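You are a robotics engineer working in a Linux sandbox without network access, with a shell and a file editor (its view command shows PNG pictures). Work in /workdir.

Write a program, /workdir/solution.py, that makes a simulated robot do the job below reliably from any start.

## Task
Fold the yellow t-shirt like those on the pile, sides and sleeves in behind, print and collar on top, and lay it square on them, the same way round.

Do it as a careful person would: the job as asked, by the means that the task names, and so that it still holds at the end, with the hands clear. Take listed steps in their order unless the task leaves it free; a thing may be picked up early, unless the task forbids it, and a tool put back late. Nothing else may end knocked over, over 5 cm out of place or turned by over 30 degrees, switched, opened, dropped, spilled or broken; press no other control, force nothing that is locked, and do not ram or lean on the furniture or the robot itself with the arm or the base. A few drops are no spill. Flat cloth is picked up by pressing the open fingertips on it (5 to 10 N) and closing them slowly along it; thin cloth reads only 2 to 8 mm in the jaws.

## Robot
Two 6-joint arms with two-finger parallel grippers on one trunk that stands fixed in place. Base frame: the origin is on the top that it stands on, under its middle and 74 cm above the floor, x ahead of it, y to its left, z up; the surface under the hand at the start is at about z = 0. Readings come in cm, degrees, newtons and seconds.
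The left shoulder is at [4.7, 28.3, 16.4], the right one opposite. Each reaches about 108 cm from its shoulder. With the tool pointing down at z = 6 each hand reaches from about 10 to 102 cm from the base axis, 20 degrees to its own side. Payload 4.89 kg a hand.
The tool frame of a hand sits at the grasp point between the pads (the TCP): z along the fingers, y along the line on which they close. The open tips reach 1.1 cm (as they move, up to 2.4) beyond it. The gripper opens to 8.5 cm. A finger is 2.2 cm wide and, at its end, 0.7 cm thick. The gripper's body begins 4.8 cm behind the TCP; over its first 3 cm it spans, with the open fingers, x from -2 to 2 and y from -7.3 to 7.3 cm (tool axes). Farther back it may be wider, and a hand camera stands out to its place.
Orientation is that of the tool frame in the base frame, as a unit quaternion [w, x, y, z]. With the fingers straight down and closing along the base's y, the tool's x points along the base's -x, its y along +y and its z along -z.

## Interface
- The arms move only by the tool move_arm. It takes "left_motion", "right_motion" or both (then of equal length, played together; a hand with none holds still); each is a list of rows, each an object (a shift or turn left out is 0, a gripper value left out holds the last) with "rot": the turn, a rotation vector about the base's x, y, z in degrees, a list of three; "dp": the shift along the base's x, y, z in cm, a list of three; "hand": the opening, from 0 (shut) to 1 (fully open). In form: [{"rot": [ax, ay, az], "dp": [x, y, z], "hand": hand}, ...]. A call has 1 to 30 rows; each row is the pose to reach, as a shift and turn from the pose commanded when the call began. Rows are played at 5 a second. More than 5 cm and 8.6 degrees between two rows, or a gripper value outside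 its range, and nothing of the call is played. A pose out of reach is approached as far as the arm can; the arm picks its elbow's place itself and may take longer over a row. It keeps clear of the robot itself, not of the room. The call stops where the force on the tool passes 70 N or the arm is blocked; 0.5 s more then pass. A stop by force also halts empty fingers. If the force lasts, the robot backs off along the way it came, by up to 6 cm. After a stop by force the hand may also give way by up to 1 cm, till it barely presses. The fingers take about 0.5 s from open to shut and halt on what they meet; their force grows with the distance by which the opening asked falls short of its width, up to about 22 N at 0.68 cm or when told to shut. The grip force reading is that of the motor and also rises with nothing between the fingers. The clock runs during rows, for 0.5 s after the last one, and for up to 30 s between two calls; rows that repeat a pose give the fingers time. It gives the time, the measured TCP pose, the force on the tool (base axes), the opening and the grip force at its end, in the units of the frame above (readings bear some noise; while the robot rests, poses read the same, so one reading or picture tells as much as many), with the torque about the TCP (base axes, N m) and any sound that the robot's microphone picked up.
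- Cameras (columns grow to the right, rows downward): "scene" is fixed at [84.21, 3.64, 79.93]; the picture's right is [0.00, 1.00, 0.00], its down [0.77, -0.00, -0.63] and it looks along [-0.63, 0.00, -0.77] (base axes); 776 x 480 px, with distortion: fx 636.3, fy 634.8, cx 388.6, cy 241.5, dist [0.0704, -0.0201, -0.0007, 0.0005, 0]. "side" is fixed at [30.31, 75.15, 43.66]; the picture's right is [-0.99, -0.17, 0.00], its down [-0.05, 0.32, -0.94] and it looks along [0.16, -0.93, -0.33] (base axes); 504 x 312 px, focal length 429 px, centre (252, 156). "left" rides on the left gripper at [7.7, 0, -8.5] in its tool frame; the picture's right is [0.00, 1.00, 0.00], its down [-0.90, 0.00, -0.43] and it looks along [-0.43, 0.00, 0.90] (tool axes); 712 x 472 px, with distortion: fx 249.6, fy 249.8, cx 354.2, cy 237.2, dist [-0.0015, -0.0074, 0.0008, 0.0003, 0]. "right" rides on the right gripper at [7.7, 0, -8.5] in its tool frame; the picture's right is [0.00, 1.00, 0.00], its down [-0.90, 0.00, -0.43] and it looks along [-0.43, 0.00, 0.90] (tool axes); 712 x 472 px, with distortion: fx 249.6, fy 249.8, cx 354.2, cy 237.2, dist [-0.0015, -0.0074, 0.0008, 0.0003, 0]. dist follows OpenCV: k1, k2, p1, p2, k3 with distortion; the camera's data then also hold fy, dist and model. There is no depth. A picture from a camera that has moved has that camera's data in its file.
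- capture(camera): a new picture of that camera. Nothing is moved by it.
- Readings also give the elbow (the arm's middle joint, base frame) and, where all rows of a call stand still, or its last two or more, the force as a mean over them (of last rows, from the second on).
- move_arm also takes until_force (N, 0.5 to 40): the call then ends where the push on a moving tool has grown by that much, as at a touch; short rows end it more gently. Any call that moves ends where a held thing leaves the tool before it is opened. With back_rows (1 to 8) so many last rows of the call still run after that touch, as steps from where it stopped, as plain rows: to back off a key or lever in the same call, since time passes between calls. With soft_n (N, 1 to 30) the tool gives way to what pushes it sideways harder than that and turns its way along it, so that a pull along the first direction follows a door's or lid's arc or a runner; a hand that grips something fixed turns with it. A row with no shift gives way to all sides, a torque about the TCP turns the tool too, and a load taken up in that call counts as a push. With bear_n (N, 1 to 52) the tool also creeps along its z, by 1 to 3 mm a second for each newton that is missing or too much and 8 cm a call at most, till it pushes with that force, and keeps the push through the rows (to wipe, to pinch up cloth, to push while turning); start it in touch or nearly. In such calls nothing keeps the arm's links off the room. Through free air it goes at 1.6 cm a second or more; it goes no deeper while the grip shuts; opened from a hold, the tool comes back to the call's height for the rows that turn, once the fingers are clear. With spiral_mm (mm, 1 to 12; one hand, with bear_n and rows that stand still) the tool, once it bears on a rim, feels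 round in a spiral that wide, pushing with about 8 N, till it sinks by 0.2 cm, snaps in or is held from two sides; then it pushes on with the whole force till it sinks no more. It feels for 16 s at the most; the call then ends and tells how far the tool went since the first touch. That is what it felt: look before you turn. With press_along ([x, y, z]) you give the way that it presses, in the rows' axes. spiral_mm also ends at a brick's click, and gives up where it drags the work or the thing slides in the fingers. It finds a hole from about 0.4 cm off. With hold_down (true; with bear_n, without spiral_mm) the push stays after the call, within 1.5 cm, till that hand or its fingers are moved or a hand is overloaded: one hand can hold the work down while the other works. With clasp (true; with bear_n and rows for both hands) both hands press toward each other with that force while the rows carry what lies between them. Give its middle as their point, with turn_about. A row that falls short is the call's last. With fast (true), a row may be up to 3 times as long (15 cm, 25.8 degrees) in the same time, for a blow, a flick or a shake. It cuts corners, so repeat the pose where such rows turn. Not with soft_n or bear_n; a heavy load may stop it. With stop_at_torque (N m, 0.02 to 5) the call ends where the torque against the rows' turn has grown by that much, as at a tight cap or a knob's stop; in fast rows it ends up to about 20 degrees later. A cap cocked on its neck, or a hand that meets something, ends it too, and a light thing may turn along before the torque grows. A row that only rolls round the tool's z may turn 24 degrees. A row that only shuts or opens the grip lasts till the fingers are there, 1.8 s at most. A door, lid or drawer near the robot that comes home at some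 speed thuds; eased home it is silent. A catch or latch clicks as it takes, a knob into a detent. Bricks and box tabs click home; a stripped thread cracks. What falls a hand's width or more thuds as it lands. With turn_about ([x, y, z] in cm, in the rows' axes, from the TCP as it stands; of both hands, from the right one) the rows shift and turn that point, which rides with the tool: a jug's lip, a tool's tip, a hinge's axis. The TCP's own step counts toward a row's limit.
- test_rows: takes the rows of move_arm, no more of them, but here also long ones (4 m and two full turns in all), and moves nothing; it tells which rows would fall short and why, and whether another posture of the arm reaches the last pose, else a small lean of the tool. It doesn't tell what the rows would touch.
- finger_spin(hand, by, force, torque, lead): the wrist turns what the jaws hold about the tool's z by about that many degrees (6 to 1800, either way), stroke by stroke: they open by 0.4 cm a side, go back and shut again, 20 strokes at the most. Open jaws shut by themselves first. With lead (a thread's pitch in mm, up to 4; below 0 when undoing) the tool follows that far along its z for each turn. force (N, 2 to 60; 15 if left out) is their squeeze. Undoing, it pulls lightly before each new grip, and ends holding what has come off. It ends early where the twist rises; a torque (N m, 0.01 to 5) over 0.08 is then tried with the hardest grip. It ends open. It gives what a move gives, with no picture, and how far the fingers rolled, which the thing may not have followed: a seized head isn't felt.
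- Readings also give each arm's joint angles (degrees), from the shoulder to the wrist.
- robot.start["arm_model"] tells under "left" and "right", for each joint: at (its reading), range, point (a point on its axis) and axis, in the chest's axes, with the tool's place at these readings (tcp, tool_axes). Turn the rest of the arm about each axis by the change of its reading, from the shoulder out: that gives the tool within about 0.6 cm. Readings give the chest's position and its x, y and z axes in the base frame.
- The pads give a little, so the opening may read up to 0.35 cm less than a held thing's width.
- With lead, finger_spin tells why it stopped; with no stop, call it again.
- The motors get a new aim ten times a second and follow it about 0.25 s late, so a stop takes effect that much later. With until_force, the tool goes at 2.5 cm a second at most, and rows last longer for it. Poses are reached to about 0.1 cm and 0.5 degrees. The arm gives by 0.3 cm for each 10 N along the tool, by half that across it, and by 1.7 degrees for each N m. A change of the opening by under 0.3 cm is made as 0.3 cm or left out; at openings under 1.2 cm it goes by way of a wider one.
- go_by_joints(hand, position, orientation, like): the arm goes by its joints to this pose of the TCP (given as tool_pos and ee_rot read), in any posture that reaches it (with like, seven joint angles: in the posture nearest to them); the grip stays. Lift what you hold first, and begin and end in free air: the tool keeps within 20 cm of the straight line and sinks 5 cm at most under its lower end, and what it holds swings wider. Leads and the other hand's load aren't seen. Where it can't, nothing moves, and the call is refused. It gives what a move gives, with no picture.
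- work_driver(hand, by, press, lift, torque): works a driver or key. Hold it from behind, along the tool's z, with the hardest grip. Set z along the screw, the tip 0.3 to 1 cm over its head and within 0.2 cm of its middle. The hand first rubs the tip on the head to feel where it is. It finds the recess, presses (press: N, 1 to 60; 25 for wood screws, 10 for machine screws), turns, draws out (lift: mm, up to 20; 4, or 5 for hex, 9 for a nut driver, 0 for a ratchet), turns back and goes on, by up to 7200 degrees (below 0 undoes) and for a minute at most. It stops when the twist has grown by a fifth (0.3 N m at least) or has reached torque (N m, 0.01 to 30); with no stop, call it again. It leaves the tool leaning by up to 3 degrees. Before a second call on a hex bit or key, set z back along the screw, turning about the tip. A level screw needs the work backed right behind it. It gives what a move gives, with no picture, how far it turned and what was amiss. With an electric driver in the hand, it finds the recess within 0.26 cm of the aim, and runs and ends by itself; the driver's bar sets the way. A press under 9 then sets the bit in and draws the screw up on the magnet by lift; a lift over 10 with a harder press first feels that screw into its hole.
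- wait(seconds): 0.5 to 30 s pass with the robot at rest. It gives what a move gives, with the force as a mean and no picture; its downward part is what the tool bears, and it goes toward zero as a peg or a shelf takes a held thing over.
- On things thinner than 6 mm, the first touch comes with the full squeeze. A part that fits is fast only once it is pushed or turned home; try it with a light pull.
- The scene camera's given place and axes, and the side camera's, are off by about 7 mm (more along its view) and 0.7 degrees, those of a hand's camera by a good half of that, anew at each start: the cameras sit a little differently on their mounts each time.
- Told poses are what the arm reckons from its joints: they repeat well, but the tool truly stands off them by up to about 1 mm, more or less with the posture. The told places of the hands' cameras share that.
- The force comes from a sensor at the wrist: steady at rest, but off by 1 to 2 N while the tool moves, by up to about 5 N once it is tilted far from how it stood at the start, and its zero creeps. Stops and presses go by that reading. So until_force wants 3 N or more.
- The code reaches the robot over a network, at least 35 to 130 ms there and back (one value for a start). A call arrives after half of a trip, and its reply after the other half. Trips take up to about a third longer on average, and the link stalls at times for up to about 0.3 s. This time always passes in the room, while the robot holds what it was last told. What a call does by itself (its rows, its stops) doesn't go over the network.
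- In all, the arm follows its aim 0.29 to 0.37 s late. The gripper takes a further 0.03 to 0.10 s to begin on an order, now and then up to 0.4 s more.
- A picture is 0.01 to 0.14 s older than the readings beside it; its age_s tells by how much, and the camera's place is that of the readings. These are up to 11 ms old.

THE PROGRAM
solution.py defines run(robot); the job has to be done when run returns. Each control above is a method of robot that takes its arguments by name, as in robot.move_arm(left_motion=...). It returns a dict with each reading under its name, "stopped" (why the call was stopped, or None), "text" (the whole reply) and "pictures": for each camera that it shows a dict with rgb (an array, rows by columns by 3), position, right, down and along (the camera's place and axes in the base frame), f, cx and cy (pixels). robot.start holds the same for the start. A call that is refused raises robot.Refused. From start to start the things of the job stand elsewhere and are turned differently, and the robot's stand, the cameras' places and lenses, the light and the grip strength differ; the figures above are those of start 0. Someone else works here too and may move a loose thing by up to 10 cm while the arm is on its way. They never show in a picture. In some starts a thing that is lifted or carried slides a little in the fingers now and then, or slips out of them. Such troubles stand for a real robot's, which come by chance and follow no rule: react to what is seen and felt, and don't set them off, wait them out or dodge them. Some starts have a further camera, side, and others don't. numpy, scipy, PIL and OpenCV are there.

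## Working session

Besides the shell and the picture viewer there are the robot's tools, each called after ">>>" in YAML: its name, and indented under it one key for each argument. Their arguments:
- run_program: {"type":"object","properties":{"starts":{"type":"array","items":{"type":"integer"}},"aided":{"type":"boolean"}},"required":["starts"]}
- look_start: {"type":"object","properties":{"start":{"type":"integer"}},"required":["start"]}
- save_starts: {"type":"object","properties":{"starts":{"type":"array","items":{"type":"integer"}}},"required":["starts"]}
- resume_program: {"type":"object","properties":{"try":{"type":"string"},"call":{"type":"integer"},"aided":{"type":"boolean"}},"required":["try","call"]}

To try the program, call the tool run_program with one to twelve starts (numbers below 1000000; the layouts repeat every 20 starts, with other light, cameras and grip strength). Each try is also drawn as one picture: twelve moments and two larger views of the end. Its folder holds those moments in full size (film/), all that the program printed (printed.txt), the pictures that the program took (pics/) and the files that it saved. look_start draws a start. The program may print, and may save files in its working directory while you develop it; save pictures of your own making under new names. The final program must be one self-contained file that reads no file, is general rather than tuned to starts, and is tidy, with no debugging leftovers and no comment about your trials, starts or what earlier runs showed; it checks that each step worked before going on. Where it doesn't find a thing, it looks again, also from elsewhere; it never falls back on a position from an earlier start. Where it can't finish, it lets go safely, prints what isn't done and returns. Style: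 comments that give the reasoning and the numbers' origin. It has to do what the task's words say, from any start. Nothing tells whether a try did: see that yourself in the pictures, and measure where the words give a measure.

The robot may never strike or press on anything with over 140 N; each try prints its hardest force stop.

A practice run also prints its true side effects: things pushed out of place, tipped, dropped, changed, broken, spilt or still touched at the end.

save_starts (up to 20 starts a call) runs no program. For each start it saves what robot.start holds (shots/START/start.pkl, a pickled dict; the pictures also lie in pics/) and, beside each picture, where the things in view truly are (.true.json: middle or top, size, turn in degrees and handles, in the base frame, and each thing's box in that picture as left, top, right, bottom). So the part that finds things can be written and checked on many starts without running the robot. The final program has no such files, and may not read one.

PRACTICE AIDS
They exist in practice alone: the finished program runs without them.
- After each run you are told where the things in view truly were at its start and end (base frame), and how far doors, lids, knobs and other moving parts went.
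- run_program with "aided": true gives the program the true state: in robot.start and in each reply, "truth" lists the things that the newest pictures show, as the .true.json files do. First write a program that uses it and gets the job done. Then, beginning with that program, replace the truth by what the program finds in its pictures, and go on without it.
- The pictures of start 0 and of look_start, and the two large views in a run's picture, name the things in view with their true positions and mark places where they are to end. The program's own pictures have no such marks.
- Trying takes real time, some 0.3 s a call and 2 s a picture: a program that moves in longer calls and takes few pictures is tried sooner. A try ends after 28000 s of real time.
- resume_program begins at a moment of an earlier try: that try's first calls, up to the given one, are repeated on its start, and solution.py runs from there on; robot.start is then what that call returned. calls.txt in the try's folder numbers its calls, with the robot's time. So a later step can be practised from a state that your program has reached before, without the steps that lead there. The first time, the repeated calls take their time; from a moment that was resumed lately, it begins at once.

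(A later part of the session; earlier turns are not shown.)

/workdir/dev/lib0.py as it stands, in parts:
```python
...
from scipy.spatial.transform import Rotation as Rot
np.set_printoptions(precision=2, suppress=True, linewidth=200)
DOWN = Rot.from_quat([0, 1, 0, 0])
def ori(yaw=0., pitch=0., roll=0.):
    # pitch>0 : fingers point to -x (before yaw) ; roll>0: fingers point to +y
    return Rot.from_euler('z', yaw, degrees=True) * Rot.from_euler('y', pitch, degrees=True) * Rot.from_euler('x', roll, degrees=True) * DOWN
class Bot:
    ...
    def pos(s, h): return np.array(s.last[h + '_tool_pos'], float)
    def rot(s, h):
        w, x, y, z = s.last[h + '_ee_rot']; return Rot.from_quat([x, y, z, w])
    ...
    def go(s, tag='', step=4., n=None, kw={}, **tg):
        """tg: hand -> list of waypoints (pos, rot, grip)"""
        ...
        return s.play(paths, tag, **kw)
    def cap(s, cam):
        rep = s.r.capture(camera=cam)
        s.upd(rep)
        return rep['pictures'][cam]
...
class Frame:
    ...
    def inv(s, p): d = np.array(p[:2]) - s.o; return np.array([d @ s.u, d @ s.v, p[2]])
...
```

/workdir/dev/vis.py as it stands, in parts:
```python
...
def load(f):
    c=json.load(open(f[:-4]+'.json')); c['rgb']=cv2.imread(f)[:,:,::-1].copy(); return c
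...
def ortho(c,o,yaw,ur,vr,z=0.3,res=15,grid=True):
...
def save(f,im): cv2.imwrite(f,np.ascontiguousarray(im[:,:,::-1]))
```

>>> run_program:
  starts: [0,20,40,60,80,100,120,140]
  aided: true

```text
start 0: the program ran to its end; ended at 37 s after 26 calls; force stops 0; side effects: none; picture: runs/007_start0/film.png
truly, at the start (base frame, cm): yellow t-shirt middle [39.6, 5.7, 0.2], its own corners (two of the hem, then the upper outer ends) [[22.8, -13.4, 0.2], [16.3, 16.0, 0.3], [44.5, 30.4, 0.3], [54.4, -14.6, 0.3]], the middle of its top edge [57.2, 9.6, 0.2], 100% lying open; folded yellow t-shirt middle [42.8, -33.2, 3.0], turned -118.0 degrees; folded yellow t-shirt middle [42.5, -34.0, 1.0], turned -121.0 degrees; silk primula pot middle [74.0, 52.8, 6.5], turned -90.0 degrees
truly, at the end (base frame, cm): yellow t-shirt middle [38.9, 5.8, 0.7], its own corners (two of the hem, then the upper outer ends) [[20.9, -3.9, 2.5], [18.5, 6.7, 1.5], [48.9, 2.8, 1.0], [47.2, 12.5, 1.7]], the middle of its top edge [56.3, 10.2, 0.2], 56% lying open; folded yellow t-shirt middle [42.8, -33.2, 3.0], turned -118.0 degrees; folded yellow t-shirt middle [42.5, -34.0, 1.0], turned -121.0 degrees
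 F[0.3 2.1 6.3] w0.36 g8.8
   TRUTH pinched own [ -0.25 -14.38   0.2 ] [ 0.6  13.18  0.4 ] [31.33 21.56  1.4 ] [ 30.42 -22.48   0.3 ] neck [38.37  0.55  0.2 ] top 1.5 open 1.0
[12.6] arc stop=None | l [47.65  5.02  3.  ] F[ 0.3 -0.4  2.1] w0.32 g22.0 | r [20.9   6.92  3.02] F[ 0.9  1.6 -0.8] w0.32 g8.3
   TRUTH laid own [ -0.15 -14.4    0.2 ] [0.58 7.04 1.4 ] [30.73 -2.99  1.8 ] [ 30.45 -22.38   0.3 ] neck [38.29  0.67  0.2 ] top 3.3 open 0.8
[14.1] open stop=None | l [47.64  5.12  3.73] F[0.2 0.3 0.7] w2.6 g0.0 | r [20.89  6.92  3.7 ] F[ 1.2  1.9 -1.8] w2.52 g0.1
[16.0] up stop=None | l [48.54  1.2  11.74] F[0.2 0.  1. ] w2.6 g0.0 | r [21.74  2.97 11.66] F[ 0.8  1.8 -1.8] w2.52 g0.1
[18.9] away stop=None | l [46.29 10.19 27.99] F[ 0.   0.  -0.1] w8.48 g0.1 | r [ 49.94 -20.6   30.04] F[-0.3  0.1 -0.2] w8.52 g0.0
   TRUTH done own [ -0.15 -14.4    0.2 ] [0.3  5.77 1.5 ] [29.16 -4.99  1.3 ] [ 30.45 -22.38   0.2 ] neck [38.27  0.57  0.2 ] top 2.1 open 0.8
84.79908227920532
F [19.15  1.82] 12.40282190164689
[21.6] to stop=None | l [ 24.52 -11.36   9.99] F[0.  0.7 0.1] w3.52 g0.0 | r [ 51.48 -13.29  10.04] F[-0.9  0.   0. ] w3.49 g0.0
[22.7] over stop=None | l [ 24.68 -11.42   3.02] F[0.  0.3 0.1] w3.52 g0.1 | r [ 51.47 -13.21   2.97] F[-0.1  0.2  0.1] w3.49 g0.1
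[24.2] bear stop=None | l [ 24.66 -11.44   2.49] F[0.4 0.5 7.8] w3.55 g1.5 | r [ 51.44 -13.3    2.49] F[-0.4  0.3  8.3] w3.52 g0.7
[26.9] pinch stop=None | l [ 24.31 -10.02   2.63] F[ 0.2 -1.3  6.9] w0.36 g21.3 | r [ 51.97 -11.95   2.64] F[-1.6 -2.2  7.6] w0.36 g9.0
   TRUTH pinched own [  0.5  -13.34   0.4 ] [0.41 4.91 1.5 ] [29.24 -6.04  1.3 ] [ 30.99 -21.79   1.5 ] neck [38.44 -0.49  0.2 ] top 2.1 open 0.77
[30.8] arc stop=None | l [22.68 -2.76  3.  ] F[-1.  -0.1 -2.1] w0.36 g21.5 | r [46.22 10.17  2.98] F[ 0.6 -1.4  0.6] w0.36 g8.2
   TRUTH laid own [ 0.52 -7.2   1.5 ] [0.41 4.91 1.5 ] [29.35 -5.96  1.1 ] [30.58  2.88  1.9 ] neck [38.32 -0.56  0.2 ] top 3.9 open 0.57
[32.3] open stop=None | l [22.66 -2.73  3.74] F[-1.2  0.3 -2.4] w2.57 g0.2 | r [46.23 10.2   3.65] F[ 0.4 -1.8 -0.8] w2.57 g0.1
[34.2] up stop=None | l [21.87  1.17 11.74] F[-1.1  0.6 -2.2] w2.57 g0.1 | r [45.38 14.07 11.65] F[ 0.4 -1.6 -1.2] w2.57 g0.0
[37.0] away stop=None | l [45.8  10.74 27.99] F[-0.8 -0.1  0.2] w8.52 g0.1 | r [ 49.57 -20.11  30.03] F[-0.5  0.4 -0.2] w8.52 g0.1
   TRUTH done own [ 0.48 -5.96  2.5 ] [0.41 4.91 1.5 ] [29.27 -5.43  1.  ] [29.69  4.41  1.7 ] neck [38.08  0.21  0.2 ] top 3.0 open 0.56
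218.9854815006256

start 20: the program ran to its end; ended at 35 s after 26 calls; force stops 0; side effects: none; picture: runs/007_start20/film.png
truly, at the start (base frame, cm): yellow t-shirt middle [39.6, 5.7, 0.2], its own corners (two of the hem, then the upper outer ends) [[22.8, -13.4, 0.2], [16.3, 16.0, 0.3], [44.5, 30.4, 0.3], [54.4, -14.6, 0.3]], the middle of its top edge [57.2, 9.6, 0.2], 100% lying open; folded yellow t-shirt middle [42.8, -33.2, 3.0], turned -118.0 degrees; silk primula pot middle [74.0, 52.8, 6.5], turned -90.0 degrees; folded yellow t-shirt middle [42.5, -34.0, 1.0], turned -121.0 degrees
truly, at the end (base frame, cm): yellow t-shirt middle [38.6, 5.9, 0.7], its own corners (two of the hem, then the upper outer ends) [[20.5, -3.8, 2.4], [18.5, 6.7, 1.4], [48.3, 2.4, 0.7], [47.2, 11.9, 1.7]], the middle of its top edge [56.1, 10.2, 0.2], 56% lying open; folded yellow t-shirt middle [42.8, -33.2, 3.0], turned -118.0 degrees; folded yellow t-shirt middle [42.5, -34.0, 1.0], turned -121.0 degrees
1] F[0.1 2.1 6.6] w0.21 g27.9
   TRUTH pinched own [ -0.37 -14.46   0.2 ] [ 1.06 14.31  0.6 ] [30.99 22.35  1.  ] [ 30.31 -22.55   0.3 ] neck [38.15  0.5   0.2 ] top 1.6 open 1.0
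[12.5] arc stop=None | l [47.52  4.71  3.08] F[ 0.5 -0.7  1.2] w0.32 g36.0 | r [21.01  6.33  3.01] F[ 0.9 -0.8  1. ] w0.21 g27.2
   TRUTH laid own [ -0.37 -14.46   0.2 ] [0.81 6.68 2.  ] [30.87 -2.81  1.7 ] [ 30.33 -22.46   0.3 ] neck [38.08  0.62  0.2 ] top 3.2 open 0.81
[14.0] open stop=None | l [47.49  4.73  3.83] F[ 0.4 -0.7 -0.7] w2.52 g0.0 | r [21.01  6.33  3.75] F[ 0.6 -1.2  0.4] w2.6 g0.0
[15.9] up stop=None | l [48.33  0.83 11.87] F[ 0.4 -0.4 -0.6] w2.52 g0.0 | r [21.89  2.43 11.68] F[ 0.5 -1.3  0.4] w2.6 g0.1
[18.9] away stop=None | l [46.28 10.21 27.96] F[ 0.1  0.  -1.5] w8.53 g0.0 | r [ 49.94 -20.67  30.02] F[-0.3  0.1  0.2] w8.53 g0.0
   TRUTH done own [ -0.37 -14.46   0.2 ] [0.34 5.97 1.4 ] [28.7 -5.2  0.8] [ 30.33 -22.46   0.3 ] neck [38.08  0.62  0.2 ] top 2.2 open 0.81
91.65227460861206
F [18.97  1.74] 12.518207887973334
[21.5] to stop=None | l [ 24.45 -11.69   9.92] F[0.4 0.3 0.5] w3.0 g0.2 | r [ 51.25 -13.52   9.96] F[0.2 0.1 0.6] w3.0 g0.1
[22.6] over stop=None | l [ 24.6  -11.71   3.07] F[0.  0.3 0. ] w3.0 g0.0 | r [ 51.2  -13.51   3.04] F[-0.1  0.   0.3] w2.96 g0.0
[24.1] bear stop=None | l [ 24.55 -11.74   2.57] F[1.5 1.2 8.4] w3.04 g1.2 | r [ 51.23 -13.53   2.52] F[-0.9  0.3  7.7] w3.0 g0.7
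[26.8] pinch stop=None | l [ 24.25 -10.51   2.72] F[ 0.4 -0.3  6.5] w0.36 g31.7 | r [ 51.67 -12.41   2.58] F[-0.3 -2.1  6.8] w0.23 g29.5
   TRUTH pinched own [  0.19 -13.61   0.4 ] [0.62 4.94 1.4 ] [28.96 -6.27  0.8 ] [ 30.19 -21.5    0.7 ] neck [38.44 -0.49  0.2 ] top 2.2 open 0.78
[30.5] arc stop=None | l [22.48 -2.4   3.03] F[-0.7 -2.3 -0.3] w0.32 g30.1 | r [45.69 10.55  3.05] F[-1.  -0.3  0.9] w0.23 g28.7
   TRUTH laid own [ 0.5  -7.12  1.2 ] [0.62 4.94 1.4 ] [28.87 -6.25  0.7 ] [29.89  2.54  1.4 ] neck [38.32 -0.56  0.2 ] top 3.8 open 0.56
[32.0] open stop=None | l [22.48 -2.41  3.76] F[-0.3 -1.8 -1.4] w2.52 g0.0 | r [45.67 10.54  3.72] F[-0.7 -0.7 -0.5] w2.6 g0.1
[33.9] up stop=None | l [21.57  1.56 11.7 ] F[-0.6 -2.1 -1.1] w2.52 g0.1 | r [44.82 14.44 11.76] F[-0.6 -0.7 -0.2] w2.6 g0.1
[35.2] away stop=None | l [25.51  3.   14.42] F[-0.9 -1.3 -1.2] w3.72 g0.1 | r [45.48  9.35 14.42] F[-0.9 -0.1 -0.4] w3.76 g0.0
   TRUTH done own [ 0.3  -5.74  2.4 ] [0.62 4.94 1.4 ] [28.78 -5.72  0.7 ] [29.76  3.79  1.7 ] neck [38.08  0.21  0.2 ] top 3.9 open 0.56
231.2517819404602

start 40: the program ran to its end; ended at 36 s after 26 calls; force stops 0; side effects: none; picture: runs/007_start40/film.png
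truly, at the start (base frame, cm): yellow t-shirt middle [39.6, 5.7, 0.2], its own corners (two of the hem, then the upper outer ends) [[22.8, -13.4, 0.2], [16.3, 16.0, 0.3], [44.5, 30.4, 0.3], [54.4, -14.6, 0.3]], the middle of its top edge [57.2, 9.6, 0.2], 100% lying open; folded yellow t-shirt middle [42.8, -33.2, 3.0], turned -118.0 degrees; folded yellow t-shirt middle [42.5, -34.0, 1.0], turned -121.0 degrees; silk primula pot middle [74.0, 52.8, 6.5], turned -90.0 degrees
truly, at the end (base frame, cm): yellow t-shirt middle [38.9, 6.2, 0.8], its own corners (two of the hem, then the upper outer ends) [[20.4, -3.4, 1.8], [18.4, 6.8, 1.4], [49.9, 6.4, 1.5], [47.3, 12.6, 2.1]], the middle of its top edge [56.3, 10.5, 0.2], 55% lying open; folded yellow t-shirt middle [42.8, -33.2, 3.0], turned -118.0 degrees; folded yellow t-shirt middle [42.5, -34.0, 1.0], turned -121.0 degrees
  2.69] F[-0.5  2.1  6.4] w0.48 g5.1
   TRUTH pinched own [ -0.08 -14.52   0.2 ] [ 0.66 12.96  0.4 ] [31.35 20.74  1.2 ] [ 30.5 -22.6   0.3] neck [38.35  0.46  0.2 ] top 1.5 open 1.0
[12.7] arc stop=None | l [47.75  5.69  2.99] F[2.5 0.6 4.8] w0.41 g5.1 | r [20.77  7.45  2.91] F[0.3 0.2 1.2] w0.41 g3.4
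   TRUTH laid own [ -0.08 -14.52   0.2 ] [0.75 7.82 1.7 ] [30.68 -2.26  1.4 ] [ 30.62 -22.52   0.3 ] neck [38.17  0.6   0.2 ] top 2.9 open 0.8
[14.0] open stop=None | l [47.85  5.72  3.72] F[2.8 0.9 4.4] w2.59 g0.0 | r [20.76  7.46  3.65] F[-0.9  0.7  0.5] w2.52 g0.1
[15.9] up stop=None | l [48.67  1.78 11.75] F[2.7 0.3 3.6] w2.59 g0.1 | r [21.55  3.53 11.64] F[0.2 0.2 0.8] w2.52 g0.1
[18.7] away stop=None | l [46.27 10.28 27.99] F[-0.3  0.1 -0.4] w8.51 g0.1 | r [ 50.01 -20.65  30.06] F[0.  0.1 0.4] w8.51 g0.1
   TRUTH done own [ -0.08 -14.52   0.2 ] [0.3  5.77 1.4 ] [30.81 -2.59  2.  ] [ 30.5 -22.6   0.3] neck [38.13  0.4   0.2 ] top 3.2 open 0.8
94.4123740196228
F [19.06  1.59] 12.441769817291084
[21.2] to stop=None | l [ 24.39 -11.31   9.96] F[-0.1  0.1  0.1] w4.03 g0.0 | r [ 51.46 -13.14   9.96] F[-0.1 -0.2  0.1] w4.07 g0.1
[22.2] over stop=None | l [ 24.47 -11.35   3.01] F[ 0.1 -0.1  0.3] w4.03 g0.0 | r [ 51.49 -13.25   2.98] F[-0.1 -0.4  0.3] w4.07 g0.1
[23.6] bear stop=None | l [ 24.54 -11.38   2.5 ] F[-1.9 -0.4  8.3] w4.11 g0.9 | r [ 51.52 -13.18   2.45] F[-0.6  0.3  8.4] w4.14 g0.8
[26.2] pinch stop=None | l [24.22 -9.67  2.69] F[-0.2 -1.8  7.3] w0.41 g21.9 | r [ 52.06 -11.49   2.68] F[-0.5 -1.5  7.7] w0.44 g5.2
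   TRUTH pinched own [  0.56 -12.51   0.4 ] [0.48 5.22 1.4 ] [31.09 -3.17  2.  ] [ 31.7  -20.81   1.4 ] neck [38.49 -0.29  0.2 ] top 3.2 open 0.76
[29.8] arc stop=None | l [22.79 -3.45  2.99] F[-0.4 -2.1 -2.4] w0.37 g22.0 | r [46.57  9.42  3.12] F[-0.4 -0.9  3.9] w0.44 g5.2
   TRUTH laid own [ 0.4  -7.66  1.3 ] [0.48 5.22 1.4 ] [31.14 -2.97  1.3 ] [31.01  2.48  1.8 ] neck [38.44 -0.49  0.2 ] top 3.4 open 0.55
[31.1] open stop=None | l [22.77 -3.44  3.73] F[-1.2 -1.5 -3.6] w2.55 g0.1 | r [46.59  9.42  3.74] F[-0.1 -1.1  0.6] w2.52 g0.0
[33.0] up stop=None | l [21.86  0.49 11.69] F[-0.6 -1.9 -3. ] w2.55 g0.0 | r [45.72 13.29 11.75] F[-0.7 -0.4 -0.2] w2.55 g0.1
[35.7] away stop=None | l [45.8  10.55 28.06] F[-1.1  0.5  0.2] w8.51 g0.0 | r [ 49.44 -20.34  29.98] F[ 0.3  0.5 -0.1] w8.51 g0.1
   TRUTH done own [ 0.24 -5.17  1.8 ] [0.48 5.22 1.4 ] [31.16 -1.95  1.5 ] [29.95  4.66  2.1 ] neck [38.29  0.67  0.2 ] top 3.6 open 0.55
229.81096172332764

start 60: the program ran to its end; ended at 47 s after 26 calls; force stops 0; side effects: none; picture: runs/007_start60/film.png
truly, at the start (base frame, cm): yellow t-shirt middle [39.6, 5.7, 0.2], its own corners (two of the hem, then the upper outer ends) [[22.8, -13.4, 0.2], [16.3, 16.0, 0.3], [44.5, 30.4, 0.3], [54.4, -14.6, 0.3]], the middle of its top edge [57.2, 9.6, 0.2], 100% lying open; folded yellow t-shirt middle [42.8, -33.2, 3.0], turned -118.0 degrees; folded yellow t-shirt middle [42.5, -34.0, 1.0], turned -121.0 degrees; silk primula pot middle [74.0, 52.8, 6.5], turned -90.0 degrees
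truly, at the end (base frame, cm): yellow t-shirt middle [39.3, 5.9, 0.8], its own corners (two of the hem, then the upper outer ends) [[19.9, 1.2, 1.8], [18.6, 6.2, 1.4], [50.5, 5.0, 1.8], [48.9, 12.3, 2.5]], the middle of its top edge [57.0, 8.9, 0.2], 51% lying open; folded yellow t-shirt middle [42.8, -33.2, 3.0], turned -118.0 degrees; folded yellow t-shirt middle [42.5, -34.0, 1.0], turned -121.0 degrees
.65] F[-0.4  2.5  6.9] w0.29 g10.7
   TRUTH pinched own [ -0.15 -14.4    0.2 ] [ 0.62 13.28  0.1 ] [31.23 21.58  1.4 ] [ 30.42 -22.48   0.3 ] neck [38.27  0.57  0.2 ] top 1.5 open 1.0
[13.0] arc stop=None | l [48.12  6.58  3.63] F[0.2 0.3 1.3] w0.31 g24.9 | r [20.49  8.41  3.51] F[0.3 0.3 0.8] w0.29 g10.9
   TRUTH laid own [ -0.18 -14.5    0.2 ] [0.52 7.26 1.  ] [31.05 -2.44  2.4 ] [ 30.42 -22.48   0.3 ] neck [38.17  0.6   0.2 ] top 2.5 open 0.8
[19.4] open stop=None | l [48.12  6.57  3.65] F[0.4 0.5 0.6] w2.52 g0.1 | r [20.49  8.41  3.51] F[0.  0.4 0.3] w2.59 g0.1
[21.3] up stop=None | l [49.    2.7  11.55] F[0.2 0.1 0.1] w2.52 g0.1 | r [21.39  4.5  11.47] F[-0.4  0.4 -0.1] w2.59 g0.1
[24.2] away stop=None | l [46.2  10.23 28.05] F[-0.3  0.8  0.1] w8.52 g0.0 | r [ 50.03 -20.68  30.08] F[-0.1  0.5  0.1] w8.47 g0.0
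   TRUTH done own [ -0.18 -14.5    0.2 ] [0.08 5.72 1.4 ] [30.24 -3.8   3.  ] [ 30.42 -22.48   0.3 ] neck [38.17  0.6   0.2 ] top 3.4 open 0.8
116.33781957626343
F [19.08  1.69] 12.595631840518452
[26.8] to stop=None | l [ 24.61 -11.53   9.93] F[ 0.8  0.4 -0.2] w3.53 g0.0 | r [ 51.4  -13.23   9.97] F[ 0.  -0.2  0. ] w3.53 g0.2
[27.9] over stop=None | l [ 24.59 -11.46   3.08] F[0.  0.8 0.3] w3.53 g0.1 | r [ 51.39 -13.35   2.97] F[-0.4  0.4  0.4] w3.53 g0.0
[29.4] bear stop=None | l [ 24.62 -11.6    2.47] F[-0.8  1.9  8.5] w3.6 g1.9 | r [ 51.44 -13.29   2.5 ] F[-1.5  0.8  7.5] w3.55 g0.5
[32.2] pinch stop=None | l [ 24.3  -10.23   2.61] F[ 0.6 -1.2  4.6] w0.36 g24.7 | r [ 51.92 -11.95   2.64] F[-0.6 -1.6  7.4] w0.29 g5.9
   TRUTH pinched own [  0.38 -13.09   0.3 ] [0.3  4.45 1.4 ] [30.4  -4.84  3.  ] [ 30.25 -21.1    0.4 ] neck [38.42 -0.59  0.2 ] top 3.3 open 0.77
[35.8] arc stop=None | l [22.92 -4.18  3.58] F[0.9 0.4 1.4] w0.36 g24.9 | r [47.22  9.04  3.57] F[ 0.  -0.1  1.8] w0.19 g4.4
   TRUTH laid own [ 0.15 -6.79  1.1 ] [0.3  4.45 1.4 ] [31.07 -3.66  1.9 ] [30.33  1.73  1.3 ] neck [38.3  -0.66  0.2 ] top 3.8 open 0.55
[42.2] open stop=None | l [22.93 -4.19  3.58] F[0.7 0.2 0.3] w2.57 g0.0 | r [47.21  9.05  3.5 ] F[-0.3  0.3  0.4] w2.59 g0.1
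[44.1] up stop=None | l [22.02 -0.27 11.5 ] F[0.1 0.2 0. ] w2.57 g0.0 | r [46.33 12.98 11.47] F[-0.4 -0.1  0. ] w2.59 g0.1
[46.9] away stop=None | l [45.77 10.75 28.07] F[ 0.1  0.6 -0.4] w8.52 g0.0 | r [ 49.55 -20.19  30.01] F[-0.4  0.3 -0.5] w8.52 g0.1
   TRUTH done own [ 0.69 -0.66  1.8 ] [0.52 4.5  1.4 ] [31.39 -3.63  1.8 ] [31.42  3.85  2.5 ] neck [38.58 -1.24  0.2 ] top 4.3 open 0.51
284.9225435256958

start 80: the program ran to its end; ended at 41 s after 26 calls; force stops 0; side effects: none; picture: runs/007_start80/film.png
truly, at the start (base frame, cm): yellow t-shirt middle [39.6, 5.7, 0.2], its own corners (two of the hem, then the upper outer ends) [[22.8, -13.4, 0.2], [16.3, 16.0, 0.3], [44.5, 30.4, 0.3], [54.4, -14.6, 0.3]], the middle of its top edge [57.2, 9.6, 0.2], 100% lying open; silk primula pot middle [74.0, 52.8, 6.5], turned -90.0 degrees; folded yellow t-shirt middle [42.8, -33.2, 3.0], turned -118.0 degrees; folded yellow t-shirt middle [42.5, -34.0, 1.0], turned -121.0 degrees
truly, at the end (base frame, cm): yellow t-shirt middle [39.1, 5.5, 0.7], its own corners (two of the hem, then the upper outer ends) [[20.7, -3.4, 1.7], [18.6, 6.0, 1.4], [48.3, 2.2, 1.6], [47.0, 11.8, 2.6]], the middle of its top edge [56.7, 9.5, 0.2], 56% lying open; folded yellow t-shirt middle [42.8, -33.2, 3.0], turned -118.0 degrees; folded yellow t-shirt middle [42.5, -34.0, 1.0], turned -121.0 degrees
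] w0.36 g4.6
   TRUTH pinched own [ -0.25 -14.38   0.2 ] [ 0.58 13.08  0.2 ] [31.   21.94  1.4 ] [ 30.42 -22.48   0.3 ] neck [38.25  0.48  0.2 ] top 1.6 open 1.0
[14.7] arc stop=None | l [47.86  5.73  3.49] F[-0.2 -0.2  0.5] w0.29 g34.4 | r [20.73  7.51  3.42] F[ 0.3 -0.3 -0.1] w0.36 g4.4
   TRUTH laid own [ -0.25 -14.38   0.2 ] [0.46 6.96 1.4 ] [30.89 -2.71  2.1 ] [ 30.42 -22.48   0.3 ] neck [38.17  0.6   0.2 ] top 2.9 open 0.8
[16.4] open stop=None | l [47.87  5.74  3.82] F[-0.2 -0.5 -0.2] w2.55 g0.0 | r [20.71  7.48  3.8 ] F[ 0.6  0.2 -0.5] w2.55 g0.0
[18.5] up stop=None | l [48.68  1.8  11.84] F[0.3 0.2 0. ] w2.55 g0.1 | r [21.58  3.59 11.76] F[ 0.   0.2 -1.2] w2.55 g0.1
[21.6] away stop=None | l [46.26 10.29 28.02] F[-0.7 -0.5  0.5] w8.48 g0.0 | r [ 50.   -20.65  30.07] F[-0.3  0.3 -0.3] w8.53 g0.1
   TRUTH done own [ -0.25 -14.38   0.2 ] [0.29 5.26 1.4 ] [28.57 -4.87  2.  ] [ 30.42 -22.48   0.2 ] neck [38.17  0.6   0.2 ] top 2.3 open 0.8
96.45152616500854
F [19.05  1.82] 12.40282190164689
[24.4] to stop=None | l [ 24.57 -11.33   9.97] F[-0.2  0.1  0.1] w3.51 g0.1 | r [ 51.36 -13.3   10.  ] F[-0.1  0.5 -0.2] w3.51 g0.1
[25.6] over stop=None | l [ 24.51 -11.51   3.04] F[-0.1  0.2  0. ] w3.51 g0.0 | r [ 51.35 -13.29   3.01] F[-0.4  0.3  0. ] w3.51 g0.1
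[27.3] bear stop=None | l [ 24.51 -11.44   2.45] F[-1.1 -0.1  7.7] w3.56 g1.1 | r [ 51.41 -13.26   2.45] F[-1.2  1.1  8. ] w3.56 g0.7
[30.1] pinch stop=None | l [ 24.19 -10.06   2.55] F[ 0.  -1.9  6.8] w0.44 g9.5 | r [ 51.9  -11.92   2.63] F[-1.7 -1.5  7.5] w0.36 g13.2
   TRUTH pinched own [  0.5  -13.34   0.4 ] [0.46 4.18 1.4 ] [28.55 -5.89  2.  ] [ 31.21 -21.73   1.5 ] neck [38.54 -0.51  0.2 ] top 2.2 open 0.77
[34.1] arc stop=None | l [22.7  -3.33  3.47] F[ 0.6  0.1 -0.2] w0.36 g8.3 | r [46.67  9.71  3.4 ] F[-0.6  1.   1.8] w0.36 g12.4
   TRUTH laid own [ 0.52 -7.2   1.5 ] [0.46 4.18 1.4 ] [28.57 -5.79  1.8 ] [30.85  2.72  2.  ] neck [38.42 -0.59  0.2 ] top 3.5 open 0.56
[35.8] open stop=None | l [22.71 -3.33  3.81] F[ 0.7  0.4 -0.6] w2.52 g0.1 | r [46.65  9.68  3.74] F[-0.7  0.2  0.5] w2.55 g0.1
[37.9] up stop=None | l [21.84  0.61 11.83] F[ 0.2  0.5 -0.5] w2.52 g0.0 | r [45.81 13.63 11.78] F[-1.1  0.4  0.3] w2.55 g0.1
[40.7] away stop=None | l [45.77 10.73 27.99] F[-1.2 -0.3  0.5] w8.53 g0.0 | r [ 49.46 -20.2   29.99] F[ 0.   0.8 -0.3] w8.53 g0.1
   TRUTH done own [ 0.49 -5.45  1.7 ] [0.46 4.18 1.4 ] [28.65 -5.91  1.6 ] [29.44  3.74  2.6 ] neck [38.42 -0.59  0.2 ] top 3.2 open 0.56
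229.2448389530182

start 100: the program ran to its end; ended at 37 s after 26 calls; force stops 0; side effects: none; picture: runs/007_start100/film.png
truly, at the start (base frame, cm): yellow t-shirt middle [39.6, 5.7, 0.2], its own corners (two of the hem, then the upper outer ends) [[22.8, -13.4, 0.2], [16.3, 16.0, 0.3], [44.5, 30.4, 0.3], [54.4, -14.6, 0.3]], the middle of its top edge [57.2, 9.6, 0.2], 100% lying open; folded yellow t-shirt middle [42.8, -33.2, 3.0], turned -118.0 degrees; silk primula pot middle [74.0, 52.8, 6.5], turned -90.0 degrees; folded yellow t-shirt middle [42.5, -34.0, 1.0], turned -121.0 degrees
truly, at the end (base frame, cm): yellow t-shirt middle [39.1, 5.7, 0.8], its own corners (two of the hem, then the upper outer ends) [[20.8, -4.0, 2.5], [18.5, 6.5, 2.7], [50.1, 6.9, 2.1], [48.7, 10.6, 1.9]], the middle of its top edge [56.5, 9.8, 0.2], 56% lying open; folded yellow t-shirt middle [42.8, -33.2, 3.0], turned -118.0 degrees; folded yellow t-shirt middle [42.5, -34.0, 1.0], turned -121.0 degrees
1 g13.2
   TRUTH pinched own [ -0.12 -14.72   0.2 ] [ 0.37 13.54  0.2 ] [31.58 21.3   0.1 ] [ 30.48 -22.69   0.3 ] neck [38.33  0.36  0.2 ] top 1.5 open 1.0
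[12.9] arc stop=None | l [47.87  5.72  3.  ] F[-0.6 -0.2  2.4] w0.41 g12.8 | r [20.75  7.44  2.91] F[ 0.7  1.1 -0.2] w0.36 g12.2
   TRUTH laid own [ -0.12 -14.72   0.2 ] [0.7  8.96 1.5 ] [31.66 -1.55  0.9 ] [ 30.58 -22.72   0.3 ] neck [38.23  0.38  0.2 ] top 2.5 open 0.81
[14.4] open stop=None | l [47.83  5.79  3.74] F[-0.5 -0.1  1.4] w2.52 g0.1 | r [20.76  7.41  3.58] F[ 0.3  1.5 -0.6] w2.52 g0.1
[16.4] up stop=None | l [48.7   1.91 11.7 ] F[-1.  -0.5  0.8] w2.52 g0.0 | r [21.62  3.53 11.7 ] F[ 0.   0.8 -0.9] w2.52 g0.0
[19.3] away stop=None | l [46.24 10.22 28.02] F[-0.2 -0.6 -0.7] w8.52 g0.0 | r [ 49.91 -20.66  29.96] F[ 0.2 -0.4 -0.4] w8.47 g0.0
   TRUTH done own [ -0.12 -14.72   0.2 ] [0.2  5.79 2.7 ] [31.32 -1.68  2.1 ] [ 30.58 -22.72   0.3 ] neck [38.23  0.38  0.2 ] top 2.8 open 0.81
141.59219980239868
F [19.18  1.49] 12.595631840518452
[21.9] to stop=None | l [ 24.44 -10.69   9.99] F[-0.5  0.9  0. ] w2.69 g0.0 | r [ 51.9  -12.41  10.  ] F[ 0.2  0.1 -0.1] w2.64 g0.1
[23.0] over stop=None | l [ 24.43 -10.57   2.92] F[0.1 0.2 0.8] w2.69 g0.0 | r [ 51.87 -12.45   2.99] F[ 0.4 -0.1 -0.2] w2.64 g0.0
[24.5] bear stop=None | l [ 24.51 -10.76   2.58] F[-1.9  1.9  7.8] w2.71 g1.5 | r [ 51.91 -12.42   2.56] F[-2.  -0.5  7.9] w2.69 g0.0
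[27.2] pinch stop=None | l [24.3  -9.72  2.68] F[ 0.3 -2.   6.2] w0.41 g16.2 | r [ 52.33 -11.47   2.62] F[-0.6 -1.8  7.1] w0.43 g14.0
   TRUTH pinched own [  0.39 -13.5    0.4 ] [0.43 5.03 2.7 ] [31.53 -2.53  2.1 ] [ 31.57 -21.6    0.2 ] neck [38.54 -0.51  0.2 ] top 2.8 open 0.78
[30.9] arc stop=None | l [22.93 -3.53  2.94] F[ 0.4  1.1 -0.4] w0.36 g14.1 | r [46.68  9.46  2.99] F[-0.3  0.2  2. ] w0.41 g13.4
   TRUTH laid own [ 0.43 -8.29  2.  ] [0.36 4.74 2.6 ] [31.77 -2.38  1.6 ] [31.87  1.29  1.  ] neck [38.42 -0.59  0.2 ] top 3.3 open 0.56
[32.5] open stop=None | l [22.89 -3.57  3.69] F[-0.4  0.5 -1.6] w2.52 g0.1 | r [46.71  9.4   3.68] F[-0.2 -0.8  0.4] w2.57 g0.2
[34.4] up stop=None | l [22.02  0.32 11.71] F[ 0.6  0.5 -1.9] w2.52 g0.0 | r [45.79 13.37 11.7 ] F[-0.7 -0.4 -0.2] w2.59 g0.1
[37.3] away stop=None | l [45.84 10.49 28.  ] F[ 0.  -0.6  0.2] w8.52 g0.0 | r [ 49.74 -20.38  30.  ] F[ 0.1  0.5 -0.5] w8.52 g0.1
   TRUTH done own [ 0.39 -5.71  2.5 ] [0.43 5.03 2.7 ] [31.36 -1.47  2.1 ] [30.8   2.45  1.9 ] neck [38.24 -0.03  0.2 ] top 4.0 open 0.56
274.07547545433044

start 120: the program ran to its end; ended at 37 s after 26 calls; force stops 0; side effects: none; picture: runs/007_start120/film.png
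truly, at the start (base frame, cm): yellow t-shirt middle [39.6, 5.7, 0.2], its own corners (two of the hem, then the upper outer ends) [[22.8, -13.4, 0.2], [16.3, 16.0, 0.3], [44.5, 30.4, 0.3], [54.4, -14.6, 0.3]], the middle of its top edge [57.2, 9.6, 0.2], 100% lying open; folded yellow t-shirt middle [42.8, -33.2, 3.0], turned -118.0 degrees; folded yellow t-shirt middle [42.5, -34.0, 1.0], turned -121.0 degrees; silk primula pot middle [74.0, 52.8, 6.5], turned -90.0 degrees
truly, at the end (base frame, cm): yellow t-shirt middle [39.0, 5.7, 0.8], its own corners (two of the hem, then the upper outer ends) [[20.9, -2.6, 1.3], [18.6, 6.0, 1.7], [48.8, 4.7, 1.2], [47.1, 12.1, 3.4]], the middle of its top edge [56.6, 9.2, 0.2], 56% lying open; folded yellow t-shirt middle [42.8, -33.2, 3.0], turned -118.0 degrees; folded yellow t-shirt middle [42.5, -34.0, 1.0], turned -121.0 degrees
 10.7] w0.36 g29.0
   TRUTH pinched own [ -0.23 -14.29   0.2 ] [ 1.29 15.38  0.5 ] [30.3  21.07  0.5 ] [ 30.4  -22.57   0.3 ] neck [38.35  0.46  0.2 ] top 1.7 open 1.0
[13.0] arc stop=None | l [47.63  5.19  2.99] F[ 0.  -0.7  1.1] w0.24 g22.6 | r [24.35  7.49  2.79] F[-2.4 -0.2 -0.9] w0.32 g28.6
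   TRUTH laid own [ -0.23 -14.29   0.2 ] [0.89 7.07 2.9 ] [30.26 -1.86  1.4 ] [ 30.4  -22.57   0.3 ] neck [38.27  0.57  0.2 ] top 3.8 open 0.82
[14.6] open stop=None | l [47.63  5.22  3.72] F[-0.5 -1.6  0.3] w2.56 g0.1 | r [24.34  7.47  3.54] F[-1.7 -0.2 -0.8] w2.52 g0.0
[16.5] up stop=None | l [48.48  1.34 11.67] F[-0.8 -1.3 -0.1] w2.52 g0.0 | r [25.2   3.59 11.51] F[-2.  -0.3 -1.5] w2.52 g0.1
[19.4] away stop=None | l [46.31 10.19 27.99] F[-0.6 -0.3  0.4] w8.53 g0.0 | r [ 50.03 -20.67  30.04] F[-0.2  0.1 -0.3] w8.53 g0.0
   TRUTH done own [ -0.23 -14.29   0.2 ] [0.22 4.97 1.7 ] [29.45 -2.29  1.5 ] [ 30.4  -22.57   0.3 ] neck [38.15  0.5   0.2 ] top 3.1 open 0.81
112.08702278137207
F [19.02  1.87] 12.171116265448173
[22.2] to stop=None | l [ 27.78 -10.68  10.01] F[0.4 0.4 0.7] w3.48 g0.1 | r [ 51.2  -13.3    9.92] F[-0.2 -0.2  0.1] w3.48 g0.0
[23.3] over stop=None | l [ 27.89 -10.54   3.04] F[0.  0.7 0.9] w3.48 g0.0 | r [ 51.22 -13.41   3.06] F[ 0.4 -0.4  0.1] w3.48 g0.0
[24.8] bear stop=None | l [ 27.88 -10.74   2.48] F[-0.9  1.9  8.8] w3.52 g1.4 | r [ 51.34 -13.26   2.37] F[-1.5  1.3 10. ] w3.6 g1.7
[27.5] pinch stop=None | l [27.58 -9.38  2.62] F[ 0.6 -2.3  9.7] w0.36 g18.9 | r [ 51.82 -12.02   2.59] F[-0.6 -2.7  9.5] w0.28 g17.4
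   TRUTH pinched own [  1.33 -15.09   1.6 ] [0.46 4.12 1.7 ] [29.63 -3.4   1.5 ] [ 31.16 -21.93   1.4 ] neck [38.42 -0.59  0.2 ] top 3.0 open 0.77
[31.1] arc stop=None | l [25.93 -1.92  3.6 ] F[0.3 0.3 0.3] w0.36 g18.8 | r [46.55  9.52  6.36] F[ 0.6 -1.6  1.3] w0.16 g29.1
   TRUTH laid own [ 0.52 -6.53  1.8 ] [0.46 4.12 1.7 ] [29.81 -3.54  1.1 ] [31.16  1.8   4.7 ] neck [38.28 -0.76  0.2 ] top 6.5 open 0.56
[32.7] open stop=None | l [25.93 -1.88  4.34] F[ 0.3  0.1 -0.8] w2.52 g0.0 | r [46.54  9.46  7.11] F[ 0.9 -1.5  1.3] w2.56 g0.0
[34.6] up stop=None | l [25.08  2.01 12.36] F[0.5 0.2 0.2] w2.52 g0.1 | r [45.63 13.4  15.17] F[ 0.7 -1.   1.2] w2.56 g0.1
[37.3] away stop=None | l [45.7  10.74 27.97] F[-0.2  0.5 -0.1] w8.53 g0.1 | r [ 49.36 -20.25  30.02] F[ 0.3 -0.3  0.3] w8.53 g0.1
   TRUTH done own [ 0.9  -4.77  1.3 ] [0.46 4.12 1.7 ] [29.71 -3.52  1.2 ] [29.61  4.08  3.4 ] neck [38.28 -0.76  0.2 ] top 4.7 open 0.56
233.7017593383789

start 140: the program ran to its end; ended at 39 s after 26 calls; force stops 0; side effects: none; picture: runs/007_start140/film.png
truly, at the start (base frame, cm): yellow t-shirt middle [39.6, 5.7, 0.2], its own corners (two of the hem, then the upper outer ends) [[22.8, -13.4, 0.2], [16.3, 16.0, 0.3], [44.5, 30.4, 0.3], [54.4, -14.6, 0.3]], the middle of its top edge [57.2, 9.6, 0.2], 100% lying open; folded yellow t-shirt middle [42.8, -33.2, 3.0], turned -118.0 degrees; folded yellow t-shirt middle [42.5, -34.0, 1.0], turned -121.0 degrees; silk primula pot middle [74.0, 52.8, 6.5], turned -90.0 degrees
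truly, at the end (base frame, cm): yellow t-shirt middle [39.0, 6.3, 0.7], its own corners (two of the hem, then the upper outer ends) [[20.4, -4.4, 1.4], [19.2, 16.2, 0.4], [49.6, 5.7, 0.6], [47.5, 12.1, 2.5]], the middle of its top edge [56.4, 10.2, 0.2], 60% lying open; folded yellow t-shirt middle [42.8, -33.2, 3.0], turned -118.0 degrees; folded yellow t-shirt middle [42.5, -34.0, 1.0], turned -121.0 degrees
   TRUTH pinched own [ -0.23 -14.29   0.2 ] [ 0.33 15.19  0.4 ] [31.04 22.14  0.5 ] [ 30.28 -22.65   0.3 ] neck [38.33  0.36  0.2 ] top 1.6 open 1.0
[14.0] arc stop=None | l [47.32  4.32  2.92] F[-0.1 -0.1 -0.4] w0.17 g38.3 | r [21.13  5.87  2.82] F[-1.6 -0.7 -2. ] w0.0 g31.4
   TRUTH laid own [ -0.31 -14.17   0.2 ] [ 3.33 15.34  0.5 ] [30.78 -2.28  1.4 ] [ 30.28 -22.65   0.3 ] neck [38.33  0.36  0.2 ] top 3.8 open 0.85
[15.6] open stop=None | l [47.29  4.3   3.69] F[-0.1 -0.3 -1.1] w2.55 g0.0 | r [21.09  5.88  3.54] F[-1.8 -1.  -3. ] w2.52 g0.1
[17.6] up stop=None | l [48.17  0.43 11.66] F[-0.1 -0.1 -1.5] w2.55 g0.1 | r [21.96  1.95 11.56] F[-1.7 -0.7 -2.7] w2.52 g0.2
[20.5] away stop=None | l [46.25 10.2  28.08] F[ 0.1  0.3 -0.4] w8.51 g0.1 | r [ 50.01 -20.63  29.97] F[-0.2 -0.5 -0.4] w8.48 g0.0
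   TRUTH done own [ -0.31 -14.17   0.2 ] [ 3.13 14.88  0.5 ] [30.4  -2.61  1.2 ] [ 30.28 -22.65   0.3 ] neck [38.21  0.28  0.2 ] top 3.9 open 0.84
87.66618466377258
F [19.05  2.  ] 11.668894027663166
[23.3] to stop=None | l [ 24.47 -11.73   9.89] F[ 0.3  0.2 -0.1] w2.49 g0.1 | r [ 50.98 -13.99  10.02] F[ 0.  -0.3  0.4] w2.49 g0.0
[24.5] over stop=None | l [ 24.39 -11.82   3.07] F[0.6 0.4 0.2] w2.49 g0.2 | r [ 50.98 -13.94   3.06] F[ 0.1 -0.8 -0.1] w2.49 g0.1
[26.0] bear stop=None | l [ 24.51 -11.83   2.58] F[-2.7  0.1 11.2] w2.49 g0.9 | r [ 50.96 -13.94   2.54] F[-1.1  0.  10.2] w2.49 g1.1
[28.9] pinch stop=None | l [ 24.42 -10.98   2.59] F[ 0.5 -2.7  9. ] w0.0 g30.8 | r [ 51.3  -13.08   2.58] F[-1.7 -2.8 10.7] w0.28 g5.4
   TRUTH pinched own [  0.31 -15.08   0.1 ] [ 3.14 13.95  0.5 ] [30.72 -3.29  1.1 ] [ 30.78 -21.78   0.1 ] neck [38.47 -0.39  0.2 ] top 3.8 open 0.83
[32.7] arc stop=None | l [22.33 -1.36  2.78] F[ 1.6 -0.5  0.2] w0.0 g31.5 | r [45.56 10.71  2.88] F[ 1.1 -2.1  1.4] w0.2 g3.8
   TRUTH laid own [ 0.18 -7.29  1.5 ] [ 3.1  13.75  0.5 ] [30.84 -3.21  0.7 ] [30.7   2.54  1.8 ] neck [38.47 -0.39  0.2 ] top 4.7 open 0.61
[34.4] open stop=None | l [22.32 -1.36  3.53] F[ 1.2 -0.3 -0.7] w2.6 g0.0 | r [45.57 10.74  3.6 ] F[ 1.5 -2.5  0.8] w2.55 g0.0
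[36.4] up stop=None | l [21.58  2.59 11.55] F[ 1.6 -0.4 -0.2] w2.6 g0.1 | r [44.7  14.59 11.66] F[ 1.3 -1.9  0.7] w2.55 g0.1
[39.2] away stop=None | l [45.81 10.6  28.02] F[ 0.1 -0.3 -0.2] w8.51 g0.1 | r [ 49.2  -20.37  29.99] F[-0.2 -0.4 -0.5] w8.51 g0.0
   TRUTH done own [ 0.03 -6.54  1.4 ] [ 3.02 13.87  0.4 ] [30.67 -2.56  0.6 ] [29.91  4.13  2.5 ] neck [38.24  0.47  0.2 ] top 4.2 open 0.6
182.90918159484863
```

```bash
cd /workdir; ls runs
```

```text
002_start4
003_start6
004_start0
005_start0
005_start1
005_start15
007_start0
007_start100
007_start120
007_start140
007_start20
007_start40
007_start60
007_start80
```

```bash
cd /workdir; cat > dev/top.py <<'EOF'
import sys,glob; sys.path.insert(0,'dev')
from vis import *
# usage: top.py run cam index(list, negative from the end) x y yaw u0 u1 v0 v1 z res cols
run,cam=sys.argv[1:3]; idx=[int(i) for i in sys.argv[3].split(',')]; x,y,yaw,u0,u1,v0,v1,z,res,cols=map(float,sys.argv[4:14]); cols=int(cols)
ims=[]
for i in idx:
  for d in sorted(glob.glob(f'runs/{run}_*'),key=lambda s:int(s.split('start')[-1].split('_')[0])):
    fs=sorted(glob.glob(f'{d}/pics/*_{cam}.png'))
    try: f=fs[i]
    except IndexError: continue
    im=ortho(load(f),[x,y],yaw,(u0,u1),(v0,v1),z=z,res=res); cv2.putText(im,d.split('start')[-1],(30,35),0,0.7,(255,0,0),2); ims.append(im)
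while len(ims)%cols: ims.append(np.zeros_like(ims[0]))
save('pics/m.png',np.vstack([np.hstack(ims[i:i+cols]) for i in range(0,len(ims),cols)]))
EOF
python3 dev/top.py 007 left 3,-1 19.55 1.3 12.43 -2 42 -11.5 11.5 1 10.5 8
```

```text
(no output)
```

View /workdir/pics/m.png

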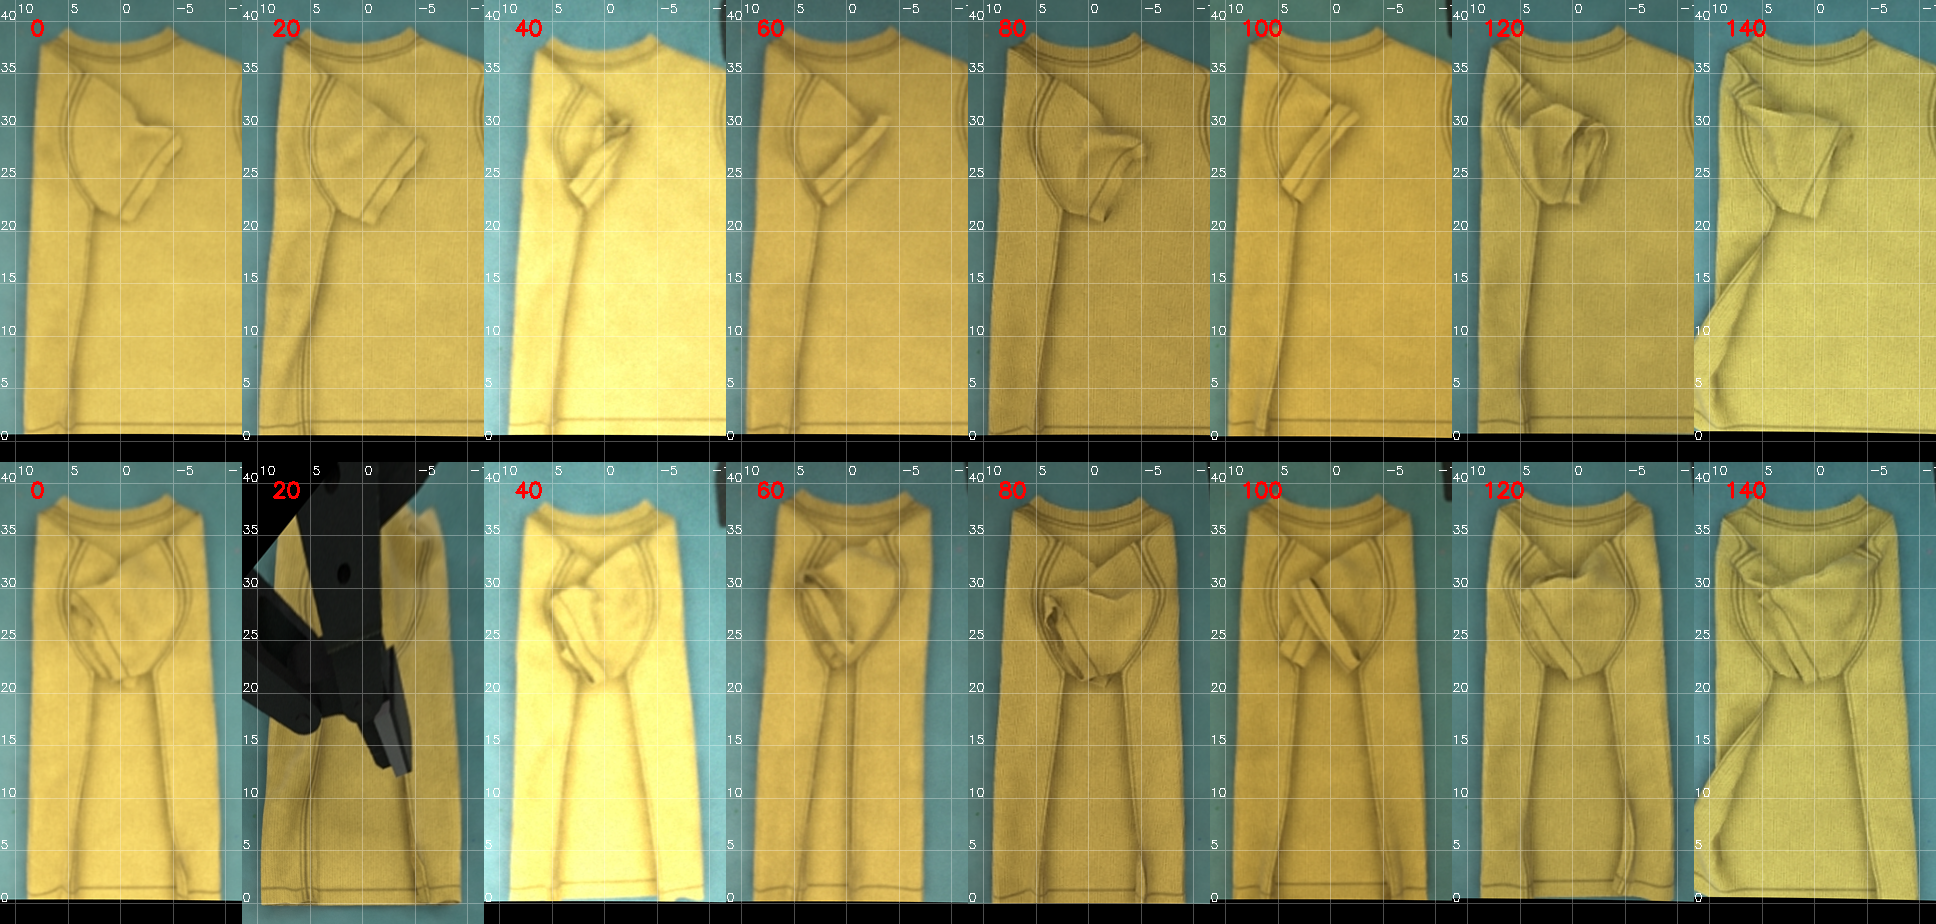

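```bash
cd /workdir; python3 - <<'EOF'
s=open('dev/lib0.py').read()
s=s.replace("np.set_printoptions","""import builtins
_log = open('log.txt', 'w')
def print(*a): builtins.print(*a, file=_log, flush=True)
np.set_printoptions""",1)
s=s.replace("    def cap(s, cam):","""    def test(s, **tg):
        args = {}
        for h, w in tg.items():
            w = w if isinstance(w, list) else [w]
            args[h + '_motion'] = [dict({'dp': [float(v) for v in np.array(q) - s.pos(h)], 'rot': [float(v) for v in (r * s.rot(h).inv()).as_rotvec(degrees=True)]}, **({} if g is None else {'hand': g})) for q, r, g in w]
        return s.r.test_rows(**args)
    def cap(s, cam):""")
open('dev/lib0.py','w').write(s)
EOF
cat > dev/e4.py <<'EOF'
def run(robot):
    b = Bot(robot); t0 = time.time()
    b.go('to', left=([40, 15, 12], ori(-90), 0.4), right=([40, -15, 12], ori(90), 0.4))
    r = b.test(left=([40, 10, 3], ori(-90), 0.4), right=([40, -10, 3], ori(90), 0.4))
    print({k: v for k, v in r.items() if k not in ('truth',)}, time.time() - t0)
    for x in (20, 55):
      for lean in (0, 8, 16):
        for d in (7.5, 6.5, 5.5, 4.5):
            r = b.test(left=([x, d, 3], ori(-90, lean * -1), 0.4), right=([x, -d, 3], ori(90, lean * -1), 0.4))
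            r2 = b.test(left=([x, d, 3], ori(-90, lean), 0.4), right=([x, -d, 3], ori(90, lean), 0.4))
            print(x, lean, d, '|', r['text'].replace('\n', ' ')[:330], '| other:', r2['text'].replace('\n', ' ')[:30], round(time.time() - t0, 1))
    b.go('to', left=([40, 4, 12], ori(-90), 0.4), right=([40, -4, 12], ori(90), 0.4))
    print(b.last['text'])
    b.cap('scene'); b.cap('side')
EOF
cat dev/lib0.py dev/e4.py > solution.py
```

```text
(no output)
```

>>> run_program:
  starts: [0]

```text
start 0: the program ran to its end; ended at 7 s after 53 calls; force stops 0; side effects: none; picture: runs/008_start0/film.png
truly, at the start (base frame, cm): yellow t-shirt middle [39.6, 5.7, 0.2], its own corners (two of the hem, then the upper outer ends) [[22.8, -13.4, 0.2], [16.3, 16.0, 0.3], [44.5, 30.4, 0.3], [54.4, -14.6, 0.3]], the middle of its top edge [57.2, 9.6, 0.2], 100% lying open; folded yellow t-shirt middle [42.8, -33.2, 3.0], turned -118.0 degrees; folded yellow t-shirt middle [42.5, -34.0, 1.0], turned -121.0 degrees; silk primula pot middle [74.0, 52.8, 6.5], turned -90.0 degrees
truly, at the end (base frame, cm): yellow t-shirt middle [39.6, 5.7, 0.2], its own corners (two of the hem, then the upper outer ends) [[22.8, -13.4, 0.2], [16.3, 16.0, 0.3], [44.5, 30.4, 0.3], [54.4, -14.6, 0.3]], the middle of its top edge [57.2, 9.6, 0.2], 100% lying open; folded yellow t-shirt middle [42.8, -33.2, 3.0], turned -118.0 degrees; folded yellow t-shirt middle [42.5, -34.0, 1.0], turned -121.0 degrees
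```

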